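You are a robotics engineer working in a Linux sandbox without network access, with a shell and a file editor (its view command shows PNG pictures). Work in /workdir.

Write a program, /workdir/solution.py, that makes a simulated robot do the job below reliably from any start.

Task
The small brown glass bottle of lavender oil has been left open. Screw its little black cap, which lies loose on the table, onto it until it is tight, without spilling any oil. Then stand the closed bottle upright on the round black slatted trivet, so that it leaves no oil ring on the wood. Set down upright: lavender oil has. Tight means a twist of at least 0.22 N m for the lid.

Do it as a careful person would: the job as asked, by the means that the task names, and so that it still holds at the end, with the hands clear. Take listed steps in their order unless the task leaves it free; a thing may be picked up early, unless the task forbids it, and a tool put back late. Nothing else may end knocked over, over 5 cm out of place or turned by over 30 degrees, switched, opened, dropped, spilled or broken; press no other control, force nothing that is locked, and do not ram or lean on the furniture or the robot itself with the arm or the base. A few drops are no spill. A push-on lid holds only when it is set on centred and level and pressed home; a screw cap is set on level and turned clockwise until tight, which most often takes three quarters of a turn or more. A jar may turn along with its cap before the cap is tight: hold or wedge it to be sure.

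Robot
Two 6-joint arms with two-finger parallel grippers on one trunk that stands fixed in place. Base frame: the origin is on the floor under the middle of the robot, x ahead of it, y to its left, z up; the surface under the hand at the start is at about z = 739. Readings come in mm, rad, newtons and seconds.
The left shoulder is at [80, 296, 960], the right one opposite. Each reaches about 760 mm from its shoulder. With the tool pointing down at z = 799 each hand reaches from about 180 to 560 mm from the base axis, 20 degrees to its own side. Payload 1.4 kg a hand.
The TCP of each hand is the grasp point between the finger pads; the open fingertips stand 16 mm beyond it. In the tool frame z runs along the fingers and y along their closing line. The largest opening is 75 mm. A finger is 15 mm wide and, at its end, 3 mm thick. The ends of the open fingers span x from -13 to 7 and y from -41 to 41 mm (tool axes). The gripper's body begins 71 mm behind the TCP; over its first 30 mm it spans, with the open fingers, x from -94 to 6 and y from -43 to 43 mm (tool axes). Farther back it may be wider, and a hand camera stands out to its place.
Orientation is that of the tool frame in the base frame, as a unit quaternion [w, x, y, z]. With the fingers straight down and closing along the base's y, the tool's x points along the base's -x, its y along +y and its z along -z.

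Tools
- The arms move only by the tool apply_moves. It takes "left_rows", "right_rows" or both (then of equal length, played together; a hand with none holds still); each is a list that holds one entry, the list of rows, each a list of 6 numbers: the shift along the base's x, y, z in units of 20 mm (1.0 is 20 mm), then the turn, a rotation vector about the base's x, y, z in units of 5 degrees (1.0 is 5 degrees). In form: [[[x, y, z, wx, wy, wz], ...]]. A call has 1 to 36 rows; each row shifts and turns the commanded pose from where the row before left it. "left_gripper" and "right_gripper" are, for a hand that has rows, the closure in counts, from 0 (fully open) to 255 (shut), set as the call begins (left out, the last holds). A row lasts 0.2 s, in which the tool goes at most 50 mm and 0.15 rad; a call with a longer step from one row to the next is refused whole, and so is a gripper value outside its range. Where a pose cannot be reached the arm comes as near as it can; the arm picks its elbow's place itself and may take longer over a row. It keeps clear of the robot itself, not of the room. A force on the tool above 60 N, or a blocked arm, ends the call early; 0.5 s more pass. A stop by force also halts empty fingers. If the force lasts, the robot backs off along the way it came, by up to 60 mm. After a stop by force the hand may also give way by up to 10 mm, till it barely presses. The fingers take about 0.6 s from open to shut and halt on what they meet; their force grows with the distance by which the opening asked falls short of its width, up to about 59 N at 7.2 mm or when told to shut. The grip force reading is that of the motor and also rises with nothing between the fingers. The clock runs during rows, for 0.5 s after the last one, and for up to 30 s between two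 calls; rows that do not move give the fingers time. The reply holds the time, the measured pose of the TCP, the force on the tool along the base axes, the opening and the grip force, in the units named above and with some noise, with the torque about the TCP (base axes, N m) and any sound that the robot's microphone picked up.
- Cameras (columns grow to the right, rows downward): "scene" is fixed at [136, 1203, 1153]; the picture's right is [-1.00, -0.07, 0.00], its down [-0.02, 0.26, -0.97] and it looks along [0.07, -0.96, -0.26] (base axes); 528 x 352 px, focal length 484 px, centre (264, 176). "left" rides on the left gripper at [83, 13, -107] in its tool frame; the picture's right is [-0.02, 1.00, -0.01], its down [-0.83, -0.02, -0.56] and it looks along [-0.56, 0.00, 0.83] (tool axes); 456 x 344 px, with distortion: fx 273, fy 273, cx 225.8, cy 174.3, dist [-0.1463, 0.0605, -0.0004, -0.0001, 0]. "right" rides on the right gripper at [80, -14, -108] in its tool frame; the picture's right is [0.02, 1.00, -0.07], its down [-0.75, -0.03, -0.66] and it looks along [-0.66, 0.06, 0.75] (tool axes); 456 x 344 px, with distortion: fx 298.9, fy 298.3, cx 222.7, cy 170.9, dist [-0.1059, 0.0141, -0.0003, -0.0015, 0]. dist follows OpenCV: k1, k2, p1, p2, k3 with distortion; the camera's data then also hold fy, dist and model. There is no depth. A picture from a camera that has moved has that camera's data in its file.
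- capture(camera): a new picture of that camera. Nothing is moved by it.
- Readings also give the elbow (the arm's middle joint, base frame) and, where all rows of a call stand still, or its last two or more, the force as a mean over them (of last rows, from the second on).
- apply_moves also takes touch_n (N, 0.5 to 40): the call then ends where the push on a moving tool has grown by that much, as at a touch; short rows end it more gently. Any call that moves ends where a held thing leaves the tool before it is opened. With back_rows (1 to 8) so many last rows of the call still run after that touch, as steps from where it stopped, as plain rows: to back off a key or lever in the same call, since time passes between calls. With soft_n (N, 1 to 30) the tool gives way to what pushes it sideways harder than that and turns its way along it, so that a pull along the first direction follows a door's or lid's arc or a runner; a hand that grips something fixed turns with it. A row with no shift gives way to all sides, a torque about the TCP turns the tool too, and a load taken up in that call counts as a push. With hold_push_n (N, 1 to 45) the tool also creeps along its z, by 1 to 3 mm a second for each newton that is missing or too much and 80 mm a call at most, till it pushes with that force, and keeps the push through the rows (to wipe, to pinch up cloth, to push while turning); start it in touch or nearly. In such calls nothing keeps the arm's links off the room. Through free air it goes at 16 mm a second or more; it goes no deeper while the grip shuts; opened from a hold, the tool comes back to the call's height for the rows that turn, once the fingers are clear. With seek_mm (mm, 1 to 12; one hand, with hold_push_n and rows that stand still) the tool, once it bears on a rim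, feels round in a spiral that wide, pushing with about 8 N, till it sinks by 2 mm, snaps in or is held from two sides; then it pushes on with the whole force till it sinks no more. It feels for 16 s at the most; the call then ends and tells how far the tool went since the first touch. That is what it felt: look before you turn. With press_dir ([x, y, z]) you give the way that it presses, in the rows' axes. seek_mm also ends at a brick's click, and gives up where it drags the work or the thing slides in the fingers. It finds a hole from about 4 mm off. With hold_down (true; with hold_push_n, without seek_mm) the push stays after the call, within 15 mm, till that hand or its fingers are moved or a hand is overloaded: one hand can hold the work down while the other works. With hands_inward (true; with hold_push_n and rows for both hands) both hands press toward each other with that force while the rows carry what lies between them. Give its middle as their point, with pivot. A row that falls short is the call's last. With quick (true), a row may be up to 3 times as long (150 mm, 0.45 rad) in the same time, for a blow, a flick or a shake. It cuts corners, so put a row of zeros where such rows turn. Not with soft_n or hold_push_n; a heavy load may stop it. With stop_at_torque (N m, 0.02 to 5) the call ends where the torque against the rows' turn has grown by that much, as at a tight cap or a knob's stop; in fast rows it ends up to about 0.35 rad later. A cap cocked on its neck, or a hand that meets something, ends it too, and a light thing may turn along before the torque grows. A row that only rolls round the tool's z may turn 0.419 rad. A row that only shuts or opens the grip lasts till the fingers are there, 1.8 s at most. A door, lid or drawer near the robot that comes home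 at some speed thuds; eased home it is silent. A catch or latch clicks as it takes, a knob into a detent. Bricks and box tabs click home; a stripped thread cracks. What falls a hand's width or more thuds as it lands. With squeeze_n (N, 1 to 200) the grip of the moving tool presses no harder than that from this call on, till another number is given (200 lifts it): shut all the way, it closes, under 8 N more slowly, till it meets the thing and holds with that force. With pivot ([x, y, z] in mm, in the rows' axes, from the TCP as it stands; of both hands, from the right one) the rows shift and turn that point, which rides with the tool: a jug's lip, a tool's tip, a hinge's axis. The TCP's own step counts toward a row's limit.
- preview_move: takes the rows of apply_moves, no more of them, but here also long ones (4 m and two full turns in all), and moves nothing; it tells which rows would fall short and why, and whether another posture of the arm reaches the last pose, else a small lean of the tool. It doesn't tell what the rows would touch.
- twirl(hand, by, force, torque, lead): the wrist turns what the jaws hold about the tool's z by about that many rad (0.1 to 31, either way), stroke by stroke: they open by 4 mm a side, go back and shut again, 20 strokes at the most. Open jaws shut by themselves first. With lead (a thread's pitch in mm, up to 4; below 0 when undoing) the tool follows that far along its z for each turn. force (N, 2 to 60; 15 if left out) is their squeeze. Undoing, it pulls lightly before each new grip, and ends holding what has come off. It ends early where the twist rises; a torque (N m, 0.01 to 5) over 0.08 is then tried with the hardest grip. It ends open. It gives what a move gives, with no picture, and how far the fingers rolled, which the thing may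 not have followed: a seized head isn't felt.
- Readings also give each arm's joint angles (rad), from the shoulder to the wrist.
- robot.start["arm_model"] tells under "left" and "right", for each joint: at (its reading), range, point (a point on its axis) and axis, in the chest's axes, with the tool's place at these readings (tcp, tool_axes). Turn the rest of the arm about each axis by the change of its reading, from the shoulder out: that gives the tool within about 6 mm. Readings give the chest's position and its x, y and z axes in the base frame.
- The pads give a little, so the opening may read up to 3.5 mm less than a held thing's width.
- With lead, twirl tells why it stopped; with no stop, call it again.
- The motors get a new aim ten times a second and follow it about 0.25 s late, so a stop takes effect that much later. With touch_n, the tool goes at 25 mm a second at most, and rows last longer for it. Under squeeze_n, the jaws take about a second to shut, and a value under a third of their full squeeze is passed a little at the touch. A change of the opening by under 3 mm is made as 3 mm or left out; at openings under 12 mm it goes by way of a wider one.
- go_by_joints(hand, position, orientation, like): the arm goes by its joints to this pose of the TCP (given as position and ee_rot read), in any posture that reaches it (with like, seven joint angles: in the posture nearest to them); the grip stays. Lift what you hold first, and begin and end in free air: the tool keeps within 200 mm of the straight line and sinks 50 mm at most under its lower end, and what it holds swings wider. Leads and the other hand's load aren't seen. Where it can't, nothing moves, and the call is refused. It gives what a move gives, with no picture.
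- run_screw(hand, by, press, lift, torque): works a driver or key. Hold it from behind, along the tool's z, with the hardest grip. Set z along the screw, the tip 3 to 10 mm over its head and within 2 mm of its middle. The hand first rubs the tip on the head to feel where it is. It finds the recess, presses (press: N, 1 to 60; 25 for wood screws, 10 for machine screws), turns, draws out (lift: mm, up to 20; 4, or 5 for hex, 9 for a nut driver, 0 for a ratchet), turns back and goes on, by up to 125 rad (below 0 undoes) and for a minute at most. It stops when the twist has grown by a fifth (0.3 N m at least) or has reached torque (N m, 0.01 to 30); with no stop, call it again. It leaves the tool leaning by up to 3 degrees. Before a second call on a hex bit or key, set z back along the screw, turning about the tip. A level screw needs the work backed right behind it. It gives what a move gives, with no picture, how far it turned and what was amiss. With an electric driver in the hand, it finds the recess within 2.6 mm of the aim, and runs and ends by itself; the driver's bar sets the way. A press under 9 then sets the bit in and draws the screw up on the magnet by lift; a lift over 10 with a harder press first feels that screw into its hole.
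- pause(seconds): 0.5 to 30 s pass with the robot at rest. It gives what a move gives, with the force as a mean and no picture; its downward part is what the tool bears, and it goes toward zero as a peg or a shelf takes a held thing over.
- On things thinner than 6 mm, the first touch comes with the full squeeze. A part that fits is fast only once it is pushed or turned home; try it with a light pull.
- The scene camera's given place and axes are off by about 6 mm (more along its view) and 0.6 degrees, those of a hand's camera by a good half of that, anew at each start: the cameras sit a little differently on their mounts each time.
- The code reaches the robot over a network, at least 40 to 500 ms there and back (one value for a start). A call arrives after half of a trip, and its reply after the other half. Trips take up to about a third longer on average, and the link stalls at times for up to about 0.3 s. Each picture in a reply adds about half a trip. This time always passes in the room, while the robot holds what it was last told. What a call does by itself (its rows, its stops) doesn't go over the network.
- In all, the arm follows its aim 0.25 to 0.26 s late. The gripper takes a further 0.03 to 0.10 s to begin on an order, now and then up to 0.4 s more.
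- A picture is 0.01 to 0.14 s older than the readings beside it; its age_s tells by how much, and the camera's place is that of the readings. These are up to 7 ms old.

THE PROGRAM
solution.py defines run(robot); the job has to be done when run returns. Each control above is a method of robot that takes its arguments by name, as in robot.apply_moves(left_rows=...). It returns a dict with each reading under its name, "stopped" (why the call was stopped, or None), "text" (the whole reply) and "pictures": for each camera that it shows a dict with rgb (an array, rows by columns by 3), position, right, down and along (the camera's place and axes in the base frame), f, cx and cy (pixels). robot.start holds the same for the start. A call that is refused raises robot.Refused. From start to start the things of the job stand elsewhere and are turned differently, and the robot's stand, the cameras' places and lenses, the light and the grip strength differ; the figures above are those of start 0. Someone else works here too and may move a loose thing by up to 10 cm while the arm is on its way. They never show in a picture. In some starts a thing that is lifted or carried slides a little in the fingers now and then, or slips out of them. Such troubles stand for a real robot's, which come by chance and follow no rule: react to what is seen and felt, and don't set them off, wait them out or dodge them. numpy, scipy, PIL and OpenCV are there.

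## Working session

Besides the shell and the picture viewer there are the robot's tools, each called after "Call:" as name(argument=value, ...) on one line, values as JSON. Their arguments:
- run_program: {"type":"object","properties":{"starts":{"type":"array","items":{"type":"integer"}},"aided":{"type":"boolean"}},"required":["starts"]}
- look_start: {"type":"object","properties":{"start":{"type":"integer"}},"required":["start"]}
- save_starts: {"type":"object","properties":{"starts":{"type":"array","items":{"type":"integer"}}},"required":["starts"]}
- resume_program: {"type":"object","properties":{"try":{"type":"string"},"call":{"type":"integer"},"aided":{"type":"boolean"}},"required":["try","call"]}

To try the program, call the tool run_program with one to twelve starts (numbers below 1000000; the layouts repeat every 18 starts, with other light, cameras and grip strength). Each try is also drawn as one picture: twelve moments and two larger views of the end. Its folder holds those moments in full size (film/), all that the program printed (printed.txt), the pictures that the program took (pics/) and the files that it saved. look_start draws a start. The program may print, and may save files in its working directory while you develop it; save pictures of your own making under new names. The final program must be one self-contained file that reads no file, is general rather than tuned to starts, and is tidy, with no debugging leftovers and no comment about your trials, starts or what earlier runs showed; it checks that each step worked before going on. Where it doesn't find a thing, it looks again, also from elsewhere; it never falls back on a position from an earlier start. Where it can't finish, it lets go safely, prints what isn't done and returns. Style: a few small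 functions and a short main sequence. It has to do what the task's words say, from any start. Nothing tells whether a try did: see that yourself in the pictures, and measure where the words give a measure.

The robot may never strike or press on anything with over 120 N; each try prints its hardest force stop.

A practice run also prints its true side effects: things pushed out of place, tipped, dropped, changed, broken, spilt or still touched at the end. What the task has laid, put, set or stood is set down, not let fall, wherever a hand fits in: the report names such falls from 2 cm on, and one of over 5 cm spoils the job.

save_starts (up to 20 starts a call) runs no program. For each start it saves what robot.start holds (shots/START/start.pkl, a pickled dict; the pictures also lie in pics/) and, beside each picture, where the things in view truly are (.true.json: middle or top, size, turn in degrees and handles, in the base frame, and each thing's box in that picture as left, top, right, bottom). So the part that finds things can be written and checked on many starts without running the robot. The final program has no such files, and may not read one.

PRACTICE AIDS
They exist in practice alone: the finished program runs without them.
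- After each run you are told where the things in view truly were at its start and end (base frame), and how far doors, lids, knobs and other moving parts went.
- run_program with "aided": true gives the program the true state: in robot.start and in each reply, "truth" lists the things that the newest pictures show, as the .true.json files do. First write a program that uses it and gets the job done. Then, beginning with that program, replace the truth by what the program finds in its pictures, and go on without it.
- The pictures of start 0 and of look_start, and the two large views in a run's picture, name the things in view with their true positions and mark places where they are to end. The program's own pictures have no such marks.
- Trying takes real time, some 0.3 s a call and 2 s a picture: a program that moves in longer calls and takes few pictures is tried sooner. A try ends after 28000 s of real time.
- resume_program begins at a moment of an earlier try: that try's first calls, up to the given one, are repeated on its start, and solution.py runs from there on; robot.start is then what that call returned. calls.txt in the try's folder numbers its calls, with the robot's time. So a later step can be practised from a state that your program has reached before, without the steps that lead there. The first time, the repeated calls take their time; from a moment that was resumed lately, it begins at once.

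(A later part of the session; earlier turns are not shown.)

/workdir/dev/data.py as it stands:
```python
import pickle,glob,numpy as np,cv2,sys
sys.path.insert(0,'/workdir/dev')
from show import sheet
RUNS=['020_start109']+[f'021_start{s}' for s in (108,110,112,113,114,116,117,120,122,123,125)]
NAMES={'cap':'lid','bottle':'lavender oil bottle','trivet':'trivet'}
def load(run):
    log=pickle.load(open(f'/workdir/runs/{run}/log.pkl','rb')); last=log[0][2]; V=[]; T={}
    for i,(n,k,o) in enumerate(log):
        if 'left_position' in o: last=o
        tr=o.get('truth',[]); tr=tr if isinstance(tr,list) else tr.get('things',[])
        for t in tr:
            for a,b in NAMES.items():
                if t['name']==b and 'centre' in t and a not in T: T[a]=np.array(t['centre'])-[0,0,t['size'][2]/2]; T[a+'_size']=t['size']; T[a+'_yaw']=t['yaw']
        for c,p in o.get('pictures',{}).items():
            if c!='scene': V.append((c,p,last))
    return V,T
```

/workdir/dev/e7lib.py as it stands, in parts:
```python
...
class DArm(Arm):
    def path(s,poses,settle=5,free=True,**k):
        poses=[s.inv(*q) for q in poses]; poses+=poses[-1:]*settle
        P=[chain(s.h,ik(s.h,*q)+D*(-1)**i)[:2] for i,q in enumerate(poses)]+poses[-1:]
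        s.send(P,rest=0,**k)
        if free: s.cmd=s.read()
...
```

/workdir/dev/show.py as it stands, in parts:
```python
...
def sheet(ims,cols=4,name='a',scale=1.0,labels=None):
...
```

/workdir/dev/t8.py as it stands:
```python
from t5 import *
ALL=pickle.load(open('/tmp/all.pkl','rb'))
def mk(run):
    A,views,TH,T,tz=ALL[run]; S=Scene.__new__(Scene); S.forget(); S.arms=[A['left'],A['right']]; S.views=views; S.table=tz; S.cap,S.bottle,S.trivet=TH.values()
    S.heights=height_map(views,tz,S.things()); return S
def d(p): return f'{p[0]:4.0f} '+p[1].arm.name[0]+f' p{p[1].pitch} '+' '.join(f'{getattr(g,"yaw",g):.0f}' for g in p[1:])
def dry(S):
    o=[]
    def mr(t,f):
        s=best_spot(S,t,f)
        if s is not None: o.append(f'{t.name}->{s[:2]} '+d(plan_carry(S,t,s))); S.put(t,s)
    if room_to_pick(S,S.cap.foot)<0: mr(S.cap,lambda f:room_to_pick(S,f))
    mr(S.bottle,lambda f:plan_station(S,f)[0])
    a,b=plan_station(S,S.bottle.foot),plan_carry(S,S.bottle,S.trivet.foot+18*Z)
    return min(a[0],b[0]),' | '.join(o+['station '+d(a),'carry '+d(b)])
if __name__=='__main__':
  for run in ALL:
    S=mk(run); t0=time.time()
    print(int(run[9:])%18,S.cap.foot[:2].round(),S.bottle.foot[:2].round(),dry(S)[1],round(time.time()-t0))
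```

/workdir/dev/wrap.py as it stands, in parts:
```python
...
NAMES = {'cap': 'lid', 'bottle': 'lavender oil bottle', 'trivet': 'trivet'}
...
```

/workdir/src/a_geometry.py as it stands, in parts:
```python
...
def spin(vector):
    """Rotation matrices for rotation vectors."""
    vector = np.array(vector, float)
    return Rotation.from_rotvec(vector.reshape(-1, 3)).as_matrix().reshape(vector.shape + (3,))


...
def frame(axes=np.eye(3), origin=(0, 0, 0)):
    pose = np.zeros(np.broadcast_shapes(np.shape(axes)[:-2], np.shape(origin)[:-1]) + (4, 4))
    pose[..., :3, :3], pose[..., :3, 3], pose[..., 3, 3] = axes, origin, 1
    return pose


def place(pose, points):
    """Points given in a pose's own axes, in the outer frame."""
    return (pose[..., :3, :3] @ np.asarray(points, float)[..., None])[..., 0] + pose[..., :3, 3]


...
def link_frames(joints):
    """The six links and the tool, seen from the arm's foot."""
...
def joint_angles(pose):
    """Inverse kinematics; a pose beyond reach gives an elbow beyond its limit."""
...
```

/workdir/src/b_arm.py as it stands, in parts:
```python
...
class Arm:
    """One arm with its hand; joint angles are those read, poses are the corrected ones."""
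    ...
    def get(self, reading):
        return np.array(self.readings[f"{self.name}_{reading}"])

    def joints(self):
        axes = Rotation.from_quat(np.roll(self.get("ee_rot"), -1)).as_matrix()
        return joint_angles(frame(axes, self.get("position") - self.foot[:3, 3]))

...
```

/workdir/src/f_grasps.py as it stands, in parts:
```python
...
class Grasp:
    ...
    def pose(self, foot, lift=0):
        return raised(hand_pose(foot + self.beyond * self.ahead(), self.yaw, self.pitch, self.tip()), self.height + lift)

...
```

View /workdir/v/a.png

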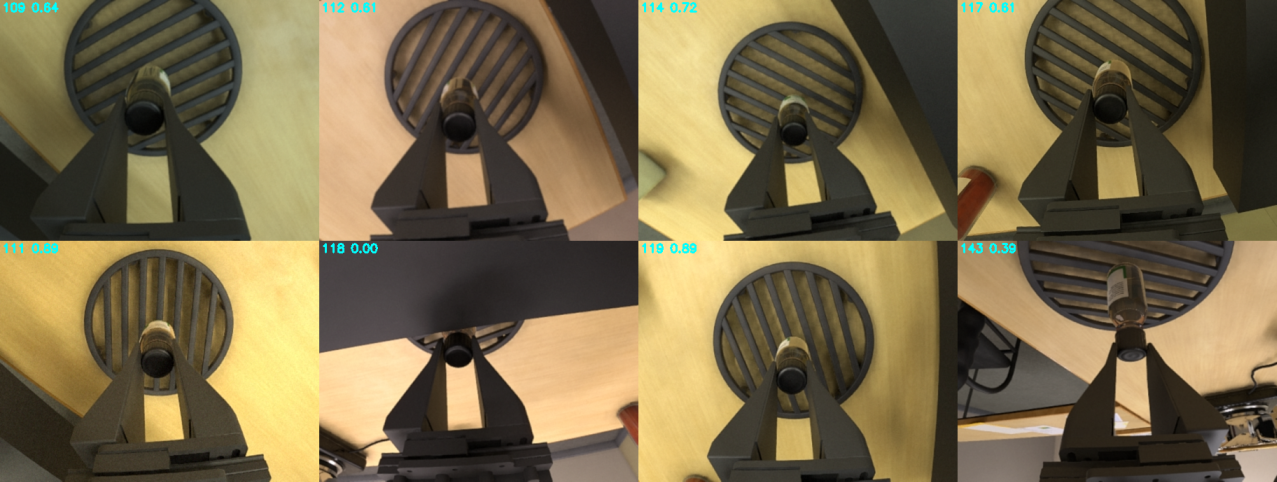

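```bash
cd /workdir/dev && ls -la /tmp/all.pkl; cat t6.py t10.py; grep -v -E '^!!|recheck . (bottle|cap) (1|0\.[89])' ../runs/024_start143/notes.txt | cut -c1-200
```

```text
-rw-r--r-- 1 agent agent 461460381 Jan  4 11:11 /tmp/all.pkl
from t5 import *
from t8 import *
ims=[]
for run in ALL:
    t0=time.time(); S=mk(run); h=S.room().heights; t1=time.time()-t0
    im=cv2.applyColorMap(np.clip(h/220*255,0,255).astype(np.uint8),cv2.COLORMAP_TURBO)[75:15:-1,125:15:-1,::-1]; ims.append(cv2.resize(im,None,fx=4,fy=4,interpolation=0))
print(t1)
sheet(ims,cols=3,labels=[int(r[9:])%18 for r in ALL])
from t5 import *
np.set_printoptions(precision=2)
def cmds(run):
    log=pickle.load(open(f'/workdir/runs/{run}/log.pkl','rb')); out=[]
    for name in ('left','right'):
        rd=dict(log[0][2]); A=Arm(None,rd,name); C=link_frames(A.joints())[-1]; q0=A.joints()
        for i,(n,k,o) in enumerate(log):
            if n=='apply_moves' and name+'_rows' in k:
                if 'out of reach' in o['text']: break
                for r in np.array(k[name+'_rows'][0]): C=frame(spin(np.radians(5*r[3:]))@C[:3,:3],C[:3,3]+20*r[:3])
                rd.update(o); q=joint_angles(C)
                if 2<len(k[name+'_rows'][0])<36: out.append((name,i,q,A.joints(),q-q0,place(A.pose(),[0,0,16])[2]))
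                q0=q
    return out
if __name__=='__main__':
  for run in ('024_start143','024_start118','024_start115','024_start111'):
   O=cmds(run)
   for name in ('left','right'):
    D=[o for o in O if o[0]==name and o[5]>850]
    q=np.array([o[2] for o in D]); m=np.array([o[3] for o in D]); dq=np.array([o[4] for o in D]); lag=np.degrees(m-q)
    a=m[:,1]; b=a+m[:,2]; c=b+m[:,3]
    G=np.column_stack([np.ones(len(a)),np.sin(a),np.cos(b),np.sin(b),np.cos(c),np.sin(c),np.cos(c)*np.cos(m[:,4])])
    s=''
    for j in range(4):
        sg=np.sign(dq[:,j])*(abs(dq[:,j])>.04); ok=sg!=0
        x=np.linalg.lstsq(np.column_stack([G,sg])[ok],lag[ok,j],rcond=None)[0]; g=G@x[:-1]
        M=np.column_stack([G,sg,sg*(g-g.mean())])[ok]; x=np.linalg.lstsq(M,lag[ok,j],rcond=None)[0]
        s+=f' | j{j} sag {g.min():.1f}..{g.max():.1f} hyst {x[-2]:.2f} {x[-1]:+.2f}/deg res {np.std(lag[ok,j]-M@x):.2f}'
    print(run[-3:],name[0],len(D),s)
20 support [4.  3.5 0.  0.7]
44 survey cap[685.3  22.4 746.6] n12 e[4.3 0.4 3.6] bottle[588.9  79.  746.6] n11 e[3.9 1.  3.6] trivet[ 575.1 -341.4  746.6] n3 e[ 3.1 -0.4  3.1]
44 carry 1 r p140 y207 206 [560.  -60.  746.6]
45 way [32.2  6.4  6.4]
60 took r [ 6.   3.8 17.3] op 22.4 Fz 0.7 C[684.  23. 743.] t1 y-50.0
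70 down 2 [3.8 1.6 7.2]
76 carry 0 l p140 y167 147 [410.  -30.  746.6]
92 took l [ 3.3 -3.8 74.2] op 16.8 Fz 0.8 B[585.  74. 744.] t2 y-174.0
105 down -2 [ 0.9 -0.5  2.2]
108 way [ 3.   3.  28.1]
111 station -6 l p40 y240 r p73 y330 r p73 y140
111 SETBACK the hands have no room to work on the bottle
134 support [2.  1.9 0.  0.6]
158 survey cap[574.  -52.1 744.2] n9 e[4.  1.9 1.2] bottle[410.3 -29.7 744.2] n6 e[2.3 1.3 1.2] trivet[ 576.5 -340.2  744.2] n4 e[4.5 0.8 0.7]
158 station -8 l p40 y240 r p73 y330 r p73 y130
158 SETBACK the hands have no room to work on the bottle
181 support [3.  1.9 0.  0.6]
206 survey cap[574.  -52.8 743.4] n10 e[4.  1.2 0.4] bottle[411.1 -31.  743.4] n6 e[ 3.1 -0.   0.4] trivet[ 575.9 -342.6  743.4] n4 e[ 3.9 -1.6 -0.1]
206 station -5 l p40 y240 r p73 y90 r p73 y140
206 SETBACK the hands have no room to work on the bottle
229 support [3.  1.8 0.  0.6]
254 survey cap[573.4 -52.6 743.5] n10 e[3.4 1.4 0.5] bottle[410.4 -30.8 743.5] n7 e[2.4 0.2 0.5] trivet[ 575.7 -341.6  743.5] n4 e[ 3.7 -0.6 -0. ]
254 station 1 l p40 y240 r p73 y90 r p73 y130
255 way [41.1  6.2  6.2]
261 way [ 3.6  3.6 42.5]
276 took l [-0.3 -0.2 34. ] op 30.0 Fz 0.9 B[408. -31. 743.] t0 y164.0
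278 way [41.7  5.8  5.8]
295 took r [4.3 1.4 9.3] op 22.4 Fz 1.0 C[575. -53. 743.] t0 y-43.0
297 way [-8.6 -8.6 13.1]
302 hook r [ 1.9 -3.7 16.7] op 22.4 Fz -0.1 B[408. -31. 743.] t0 y164.0 C[413. -35. 830.] t10 y-1.0
307 sank [-2.2  8.8  0.4]
312 hook r [ 3.6 -3.  16.1] op 22.4 Fz 0.2 B[409. -30. 743.] t0 y164.0 C[412. -38. 830.] t10 y-1.0
317 sank [ 1.4  4.5 -9.8]
410 twists 275 max free 0.06 5 0 2 3 0 54
419 carry 2 r p120 y288 245 [ 578.4 -342.1  763.7]
426 recheck r bottle 0.75 s0.98 [2.7 0.  0. ]
431 recheck r bottle 0.75 s0.97 [-1.   0.9  0. ]
435 took r [-3.3  5.9 72.1] op 22.8 Fz -0.4 B[409. -31. 743.] t0 y163.0
442 recheck r trivet 0.39 s1.04 [3.  1.8 0. ]
448 down 2 [3.6 0.2 9.7]
452 top -0.016283162 0.6567521
452 way [ 5.7  5.7 43.2]
```

```bash
cd /workdir && ls runs/024_start143 runs/024_start143/film; nproc; df -h /workdir | tail -1; du -sh runs
```

```text
runs/024_start143:
calls.txt
film
film.png
log.pkl
notes.txt
pics
printed.txt
solution.py

runs/024_start143/film:
00_0s.png
01_46s.png
02_96s.png
03_128s.png
04_188s.png
05_275s.png
06_389s.png
07_560s.png
08_802s.png
09_940s.png
10_1101s.png
11_1276s.png
2
/dev/vda        252G  3.2G   79G   4% /
1.3G	runs
```

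```bash
cd /workdir/dev && python t10.py; cat e9.py | head -40; cat ../runs/025_start115/printed.txt | head -30; grep '^!!' ../runs/024_start143/notes.txt | cut -c1-200 | head
```

```text
143 l 58  | j0 sag -0.1..0.4 hyst 0.02 -0.15/deg res 0.14 | j1 sag -0.3..0.2 hyst -0.11 -0.27/deg res 0.20 | j2 sag -0.0..0.4 hyst 0.08 -1.29/deg res 0.31 | j3 sag -0.3..0.6 hyst 0.10 -0.74/deg res 0.28
143 r 59  | j0 sag -0.1..0.5 hyst -0.12 -2.27/deg res 0.12 | j1 sag -0.2..1.1 hyst -0.11 +0.83/deg res 0.27 | j2 sag -2.7..0.6 hyst -0.10 -0.63/deg res 0.46 | j3 sag -0.4..1.2 hyst -0.04 +0.66/deg res 0.28
118 l 73  | j0 sag -0.2..0.6 hyst -0.13 +0.42/deg res 0.11 | j1 sag -0.3..0.2 hyst -0.18 +0.61/deg res 0.25 | j2 sag -0.2..0.6 hyst -0.06 -0.14/deg res 0.36 | j3 sag -0.6..0.8 hyst -0.32 -0.34/deg res 0.17
118 r 52  | j0 sag -0.1..0.3 hyst -0.16 -0.99/deg res 0.15 | j1 sag -0.3..0.5 hyst 0.02 -0.71/deg res 0.24 | j2 sag -0.3..0.4 hyst -0.13 +0.04/deg res 0.29 | j3 sag -0.4..0.3 hyst 0.09 +0.41/deg res 0.20
115 l 58  | j0 sag -0.1..0.0 hyst -0.03 -0.01/deg res 0.09 | j1 sag -0.6..0.4 hyst 0.08 -0.47/deg res 0.19 | j2 sag 0.0..0.9 hyst -0.05 -1.00/deg res 0.39 | j3 sag -0.9..0.4 hyst 0.01 +0.35/deg res 0.28
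115 r 19  | j0 sag -0.6..0.2 hyst -0.12 +1.19/deg res 0.04 | j1 sag -0.3..0.2 hyst -0.02 +0.53/deg res 0.08 | j2 sag 0.1..0.6 hyst 0.35 +3.57/deg res 0.11 | j3 sag -0.4..-0.0 hyst -1.14 +6.56/deg res 0.00
111 l 25  | j0 sag -0.2..0.6 hyst -0.11 +0.01/deg res 0.04 | j1 sag -0.1..1.4 hyst -0.13 -0.42/deg res 0.08 | j2 sag -0.2..0.3 hyst 0.28 -1.71/deg res 0.18 | j3 sag -0.3..0.3 hyst 0.06 +0.80/deg res 0.17
111 r 16  | j0 sag -0.1..0.1 hyst -0.36 +4.23/deg res 0.08 | j1 sag -0.3..0.4 hyst -0.10 -0.88/deg res 0.08 | j2 sag -1.5..0.5 hyst -0.01 -0.91/deg res 0.10 | j3 sag -1.0..1.4 hyst 17.66 +81.46/deg res 0.06
def run(robot):
    S=Scene(robot)
    for a in S.arms: S.park(a)
    sched={'c1.0':np.ones(6),'c1.3':np.ones(6)*1.3,'1.6-.6':np.linspace(1.6,.6,10),'2-.6':np.linspace(2,.6,14),'2.4-.8':np.linspace(2.4,.8,9)}
    for a in S.arms[1:]:
        for p,yaw,pitch in (((290,-90,860),130,73),((570,-50,860),90,73),((660,-20,860),205,140)):
            q=a.solve(hand_pose(np.array(p,float),yaw,pitch)); a.follow(joint_path(a.aimed,a.solve(hand_pose(np.array(p)+[-20.,0,90],yaw,pitch))),dither=False); a.follow(joint_path(a.aimed,q),dither=False); q=a.aimed
            for name,amp in sched.items():
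                R=[]
                for s in (1,-1):
                    off=np.r_[np.linspace(0,2.5,4),np.linspace(2.5,0,6)]*s
                    off=np.r_[off,amp*(-1.)**np.arange(len(amp))[::-1],0]
                    a.send(rows_between(q+np.outer(off,DITHER)).tolist()); R.append((np.degrees(a.joints()-q),a.pose()[:3,3]))
                say(p[0],name,'dead',(50*(R[0][0]-R[1][0])).astype(int),'mid',(50*(R[0][0]+R[1][0])).astype(int),'mm',(R[0][1]-R[1][1])/2)
            a.glide(raised(a.pose(),60),step=15)
```

```bash
cd /workdir/dev && cat > t12.py <<'E'
from t5 import *
np.set_printoptions(precision=2)
run=sys.argv[1]; name=sys.argv[2]; lo,hi=map(int,sys.argv[3:5])
log=pickle.load(open(f'/workdir/runs/{run}/log.pkl','rb'))
rd=dict(log[0][2]); A=Arm(None,rd,name); C=link_frames(A.joints())[-1]
for i,(n,k,o) in enumerate(log[:hi+1]):
    if n=='apply_moves' and name+'_rows' in k:
        C0=C; M0=link_frames(A.joints())[-1]; q0=A.joints()
        for r in np.array(k[name+'_rows'][0]): C=frame(spin(np.radians(5*r[3:]))@C[:3,:3],C[:3,3]+20*r[:3])
        rd.update(o); M=link_frames(A.joints())[-1]
        if i>=lo: print(i,len(k[name+'_rows'][0]),'cmd',(C-C0)[:3,3].round(1),'went',(M-M0)[:3,3].round(1),'lag',np.degrees(A.joints()-joint_angles(C)).round(1),'F',A.get('force'),A.get('opening'))
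print(A.joints())
E
python t12.py 024_start143 right 53 71; python t12.py 024_start143 right 288 295;  python t12.py 024_start143 right 443 451
```

```text
53 7 cmd [ 1.5 -1.3 -1.9] went [ 3.5 -2.1  3. ] lag [ 0.1  0.7 -2.3  1.7 -0.2 -0.1] F [ 6.9  3.7 -0.3] 55.1
54 8 cmd [-2.   0.8 -4.9] went [ -3.6   0.7 -10.4] lag [ 0.1  0.6 -0.9  0.5 -0.2  0.1] F [-0.5  0.1 -0.9] 55.1
55 9 cmd [  1.3   0.2 -13.5] went [  1.9  -1.3 -11.8] lag [-0.1 -0.2  0.5 -0.5  0.1 -0.3] F [-7.7 -4.7  1.9] 55.1
56 7 cmd [-0.6  1.5 -1.7] went [-1.7  1.3 -5.1] lag [-0.  -0.   0.7 -0.5 -0.  -0.2] F [-4.9 -3.7  0.8] 55.1
57 7 cmd [1.1 0.2 3.4] went [ 3.3  1.8 11.2] lag [ 0.   0.5 -2.   1.5  0.  -0.1] F [ 4.8  3.7 -0.6] 55.1
58 8 cmd [-2.2 -1.6 -7.8] went [ -1.9  -2.5 -11.1] lag [-0.   0.6 -1.4  0.8 -0.3 -0. ] F [12.   6.2 -2.3] 54.8
59 7 cmd [-0.3  0.9 -2.7] went [-0.1  1.1 -0.8] lag [ 0.   0.2 -0.9  0.5 -0.4 -0. ] F [-13.   -7.7   2.1] 55.1
60 2 cmd [0. 0. 0.] went [2.  1.6 2.3] lag [-0.  -0.1 -0.3 -0.9 -0.1 -0. ] F [-4.  -1.6  0.7] 22.4
62 9 cmd [ 0.2 -0.1 13.9] went [-3.5 -1.8  6.7] lag [ 0.   0.5 -0.7  0.4 -0.2 -0. ] F [-6.7 -3.4  0.7] 22.4
63 21 cmd [-61.5 -41.6   5.5] went [-62.9 -42.2   2.8] lag [ 0.   0.5 -0.1  0.2 -0.2  0.1] F [-0.3 -0.6 -0.7] 22.1
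64 21 cmd [-61.4 -40.9   3.3] went [-62.2 -38.9   2.9] lag [ 0.4  0.6 -0.  -0.1 -0.4  0. ] F [-0.6 -0.9 -0.9] 22.1
65 2 cmd [0. 0. 0.] went [ 0.1 -0.1  0.1] lag [ 0.3  0.6 -0.  -0.1 -0.4  0. ] F [ 0.8  1.1 -1.2] 22.1
66 8 cmd [ 0.7 -2.  -5.6] went [ 1.9 -2.5 -0.3] lag [ 0.1 -0.1 -0.1  0.3  0.1 -0. ] F [-0.6 -0.6  0.9] 22.1
67 8 cmd [-1.3  0.6 -5.4] went [-0.2 -0.9 -7.3] lag [-0.1  0.2 -0.3  0.3 -0.   0.1] F [-3.7 -1.   1.7] 22.1
68 7 cmd [-1.1  1.5  1.9] went [-1.9  3.  -0.3] lag [ 0.1  0.6 -0.3  0.1 -0.1 -0.1] F [ 3.9  0.1 -2.4] 22.1
69 7 cmd [ 0.8 -1.5  2.2] went [-0.6 -3.1  1.1] lag [ 0.1  0.5  0.2 -0.1 -0.1 -0.2] F [ 0.3  0.8 -0.2] 22.1
70 8 cmd [ 1.3  1.6 -4.9] went [5.1 3.2 0.3] lag [ 0.1  0.2 -0.6  0.3 -0.2 -0.1] F [-1.6 -1.7  0.9] 22.1
71 8 cmd [3.7 1.5 5.1] went [-0.4  0.6  1. ] lag [ 0.1  0.3  0.3 -0.2 -0.1 -0.1] F [-5.  -2.4  1.7] 22.1
[ 0.46  0.79  0.28 -0.42 -0.01  0.04]
288 8 cmd [2.4 1.  5. ] went [4.4 2.5 9.6] lag [ 0.   1.  -2.2  1.2 -0.  -0.2] F [-4.3 -2.   0.6] 47.9
290 11 cmd [ -1.4  -0.8 -24.1] went [ -2.   -3.  -24.4] lag [-0.2  0.8 -1.8  1.3 -0.  -0.3] F [-11.2  -3.2   0.9] 47.9
291 7 cmd [0.6 2.2 0.3] went [-1.9  3.  -4. ] lag [-0.   0.2  0.5 -0.4  0.1 -0.1] F [-8.  -2.8  0.9] 47.9
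292 8 cmd [ 2.5 -0.8  4.3] went [ 4.4 -1.6  8.7] lag [-0.1  0.5 -1.2  1.  -0.  -0.1] F [ 5.7  1.5 -0.1] 47.9
293 7 cmd [-1.9  0.8 -4.4] went [-3.7  0.8 -8.6] lag [-0.1  0.6 -0.4  0.5  0.  -0.2] F [-4.7 -1.2 -1.7] 47.9
294 7 cmd [ 1.7  0.  -1.8] went [4.4 0.8 1.9] lag [-0.1  1.2 -2.5  1.6 -0.  -0. ] F [-6.1 -1.1  0.4] 47.9
295 2 cmd [0. 0. 0.] went [1.6 0.6 2.8] lag [-0.1  1.  -2.6  1.5 -0.  -0.2] F [4.9 1.1 1. ] 22.4
[ 0.31  1.32 -0.95  1.06  0.29  1.92]
443 2 cmd [0. 0. 0.] went [-0.   0.2 -0. ] lag [ 0.   0.  -0.3  0.4 -0.6 -0.5] F [ 3.  -0.6  0.4] 22.4
444 8 cmd [-5.  -7.6 -2.9] went [-2.7 -5.9 -0.7] lag [ 0.1  0.3 -1.2  0.8 -0.1 -0.5] F [-6.1  1.9 -0.2] 22.4
445 7 cmd [-2.3 -1.9 -2.2] went [-3.1 -3.4 -0. ] lag [-0.1 -0.1 -0.9  0.8 -0.2 -0.4] F [-6.3  1.6 -0.8] 22.4
446 7 cmd [ 0.8  1.5 -2.2] went [1.9 2.2 0. ] lag [-0.  -0.3 -1.   0.7  0.1 -0.1] F [ 6.  -2.7  3. ] 22.4
447 7 cmd [-1.1 -0.7 -2.2] went [-1.3 -0.8 -0.4] lag [-0.1 -0.6 -0.8  0.7  0.2 -0.2] F [-10.4   2.7   0. ] 22.4
448 8 cmd [ 0.1  0.1 -7.7] went [3.8 0.2 0. ] lag [-0.1 -1.  -1.7  1.   0.6 -0.2] F [-4.6  0.2  2.5] 22.4
449 8 cmd [3.6 0.2 7.7] went [1.7 1.9 0.5] lag [ 0.1 -0.3 -1.3  0.8  0.3 -0.2] F [-3.4  0.3  3. ] 22.4
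450 2 cmd [0. 0. 0.] went [-0.1 -1.   0.2] lag [-0.  -0.3 -1.5  1.   0.3 -0.4] F [0.9 0.7 1.2] 54.5
451 23 cmd [ 1.4 -1.  80.3] went [-2.6 -2.1 69. ] lag [ 0.   1.2 -2.   1.5 -0.4 -0.4] F [11.9 -3.7  1.8] 54.5
[-0.2   1.   -1.    1.42  0.5  -1.28]
```

```bash
cd /workdir/dev && cat > /tmp/s.py <<'E'
import sys; sys.path.insert(0,'/workdir/dev')
from t5 import *
log=pickle.load(open(f'/workdir/runs/024_start143/log.pkl','rb'))
rd=dict(log[0][2]); A=Arm(None,rd,'right'); ims=[]
for i,(n,k,o) in enumerate(log):
    if n=='apply_moves': rd.update(o)
    if i>430 and n=='capture':
        tr=o['truth']; tr=tr if isinstance(tr,list) else tr['things']
        print(i,place(A.pose(),[-1,0,16.5]),[(t['name'][:6],t['centre'],t.get('tilt'),t['size']) for t in tr if t['name'] in NAMES.values()]); ims.append(o['pictures']['right']['rgb'][20:260,110:350])
sheet(ims,4,scale=1.3)
E
python /tmp/s.py; cat ../runs/024_start143/printed.txt
```

```text
Setback: the hands have no room to work on the bottle.
Setback: the hands have no room to work on the bottle.
Setback: the hands have no room to work on the bottle.
Done: the bottle is closed tight and stands on the trivet.Traceback (most recent call last):
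  File "/tmp/s.py", line 9, in <module>
    print(i,place(A.pose(),[-1,0,16.5]),[(t['name'][:6],t['centre'],t.get('tilt'),t['size']) for t in tr if t['name'] in NAMES.values()]); ims.append(o['pictures']['right']['rgb'][20:260,110:350])
                                                        ~^^^^^^^^^^
KeyError: 'centre'
```

View /workdir/v/a.png

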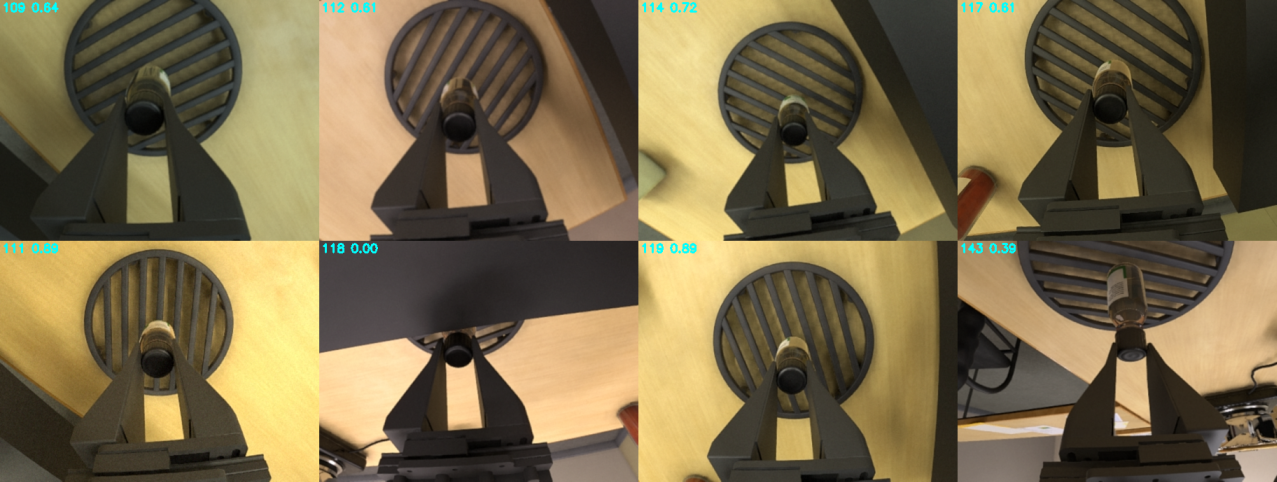

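```bash
cd /workdir/dev && sed -i "s/if t\['name'\] in NAMES.values()/if t['name'] in NAMES.values() and 'centre' in t/" /tmp/s.py && python /tmp/s.py
```

```text
431 [410.5 -25.8 838.6] [('lavend', [410.0, -31.0, 783.0], 0, [32.0, 32.0, 80.0]), ('lid', [410.0, -31.0, 818.0], 0, [24.0, 24.0, 18.0]), ('trivet', [572.0, -341.0, 752.0], 0, [187.0, 187.0, 17.0])]
436 [406.8 -25.4 814.6] [('lavend', [409.0, -31.0, 783.0], 0, [32.0, 32.0, 80.0]), ('lid', [409.0, -31.0, 818.0], 0, [24.0, 24.0, 18.0]), ('trivet', [572.0, -341.0, 752.0], 0, [187.0, 187.0, 17.0])]
442 [ 575.5 -340.5  842.8] [('lavend', [574.0, -340.0, 801.0], 1, [32.0, 32.0, 80.0]), ('lid', [573.0, -340.0, 835.0], 1, [24.0, 24.0, 18.0]), ('trivet', [572.0, -341.0, 752.0], 0, [187.0, 187.0, 17.0])]
452 [ 572.6 -349.4  911.3] [('lavend', [575.0, -347.0, 801.0], 0, [32.0, 32.0, 80.0]), ('lid', [575.0, -347.0, 835.0], 0, [24.0, 24.0, 18.0]), ('trivet', [572.0, -341.0, 752.0], 0, [187.0, 187.0, 17.0])]
```

View /workdir/v/a.png

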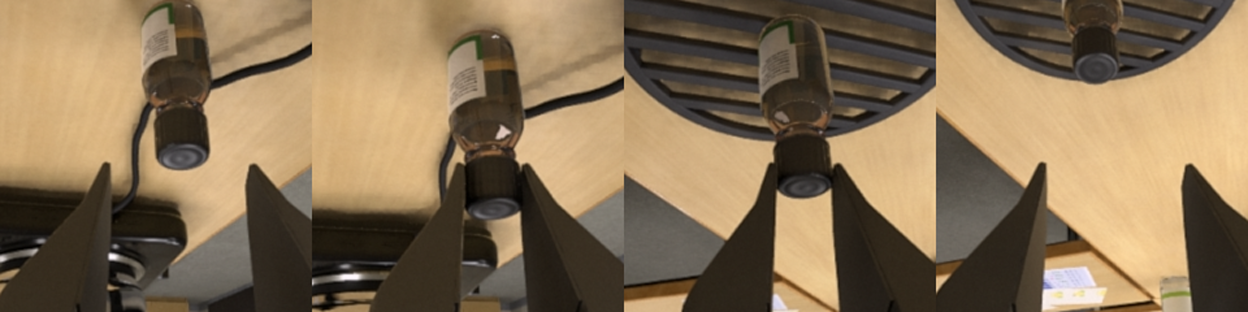

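```bash
cd /workdir/dev && python t12.py 024_start143 right 433 443; sed -n '435,446p' ../runs/024_start143/calls.txt | cut -c1-150; grep -h ' down ' ../runs/02[234]*/notes.txt | cut -c1-60 | tr '\n' ';'
```

```text
433 7 cmd [-0.8  0.1 -1.2] went [-0.8 -0.2 -1.6] lag [-0.  -0.2 -0.3  0.6 -0.5 -0.5] F [-0.5  0.3  0.2] 54.5
434 8 cmd [-0.1  0.4 -5.6] went [-1.6  1.  -4.8] lag [ 0.1 -0.2 -0.4  1.  -0.3 -0.4] F [-4.5 -2.6 -0.2] 54.5
435 2 cmd [0. 0. 0.] went [ 0.1 -0.   0.1] lag [ 0.  -0.2 -0.5  1.  -0.3 -0.4] F [-2.3 -0.6 -0.4] 22.8
437 13 cmd [ 1.7  0.3 29.9] went [ 1.8 -2.  24.5] lag [-0.1  0.3  0.   0.4 -0.6 -0.6] F [-1.5  0.1 -0.4] 22.4
438 24 cmd [ 40.2 -77.3   4.3] went [ 40.6 -77.    6. ] lag [-0.1  0.3 -0.5  0.8 -0.7 -0.6] F [-1.5 -0.7 -1.1] 22.4
439 24 cmd [ 39.9 -79.7  -2.5] went [ 40.7 -78.6  -1. ] lag [-0.   0.3 -0.7  0.7 -0.6 -0.4] F [4.3 0.3 0.6] 22.4
440 24 cmd [ 39.4 -80.1  -2. ] went [ 38.1 -81.   -1. ] lag [-0.1  0.2 -0.7  1.1 -0.6 -0.6] F [0.2 0.4 0. ] 22.4
441 24 cmd [ 41.7 -77.8  -1.2] went [ 41.5 -77.1  -2.2] lag [-0.   0.1 -0.3  0.4 -0.6 -0.5] F [3.9 0.1 0.7] 22.4
443 2 cmd [0. 0. 0.] went [-0.   0.2 -0. ] lag [ 0.   0.  -0.3  0.4 -0.6 -0.5] F [ 3.  -0.6  0.4] 22.4
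[-0.18  0.94 -0.61  1.07  0.51 -1.25]
435 1224.0 s apply_moves
436 1224.0 s capture
437 1227.3 s apply_moves
438 1232.7 s apply_moves
439 1238.1 s apply_moves
440 1243.5 s apply_moves
441 1248.9 s apply_moves
442 1249.0 s capture
443 1250.3 s apply_moves
444 1252.7 s apply_moves
445 1254.6 s apply_moves
446 1256.6 s apply_moves
195 down l [-88.6 222.8  90.1] op 22.7 Fz 4.6 B[247. 121. 76;63 down r [-126.   116.7   75. ] op 16.4 Fz 1.7 B[321. -52. ;228 down l [ -8.8 295.5  85.6] op 22.6 Fz -0.6 B[310. 243. 7;67 down r [19.2 53.3 67.8] op 16.8 Fz 0.7 B[ 289. -118.  743;244 down l [-24.6 228.   79.5] op 22.8 Fz -0.1 B[266. 112. 7;67 down r [-128.5   26.2   69.4] op 16.6 Fz 3.1 B[ 293. -151;243 down l [-46.3 217.8  87.5] op 22.6 Fz 1.2 B[253.  69. 76;72 down r [-184.8   85.7   69.5] op 16.7 Fz 1.6 B[260.   1. ;236 down l [-14.4 303.6  87.5] op 22.6 Fz 1.5 B[246. 302. 76;70 down -4 [0.8 0.3 0.3];256 down -4 [ 1.6 -0.3 -0.8];63 down -4 [-0.2 -0.9 -0.2];67 down -4 [ 2.2 -0.2  0.6];254 down -4 [-1.  -1.1 -0.3];332 down 0 [-0.4  0.1  4.1];409 down -4 [ 1.4 -2.1  0.2];485 down -4 [-1.  -0.7 -0.3];65 down -4 [ 0.3  0.3 -0.3];237 down -4 [ 1.3 -1.8 -0.5];70 down 2 [3.8 1.6 7.2];105 down -2 [ 0.9 -0.5  2.2];448 down 2 [3.6 0.2 9.7];
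```

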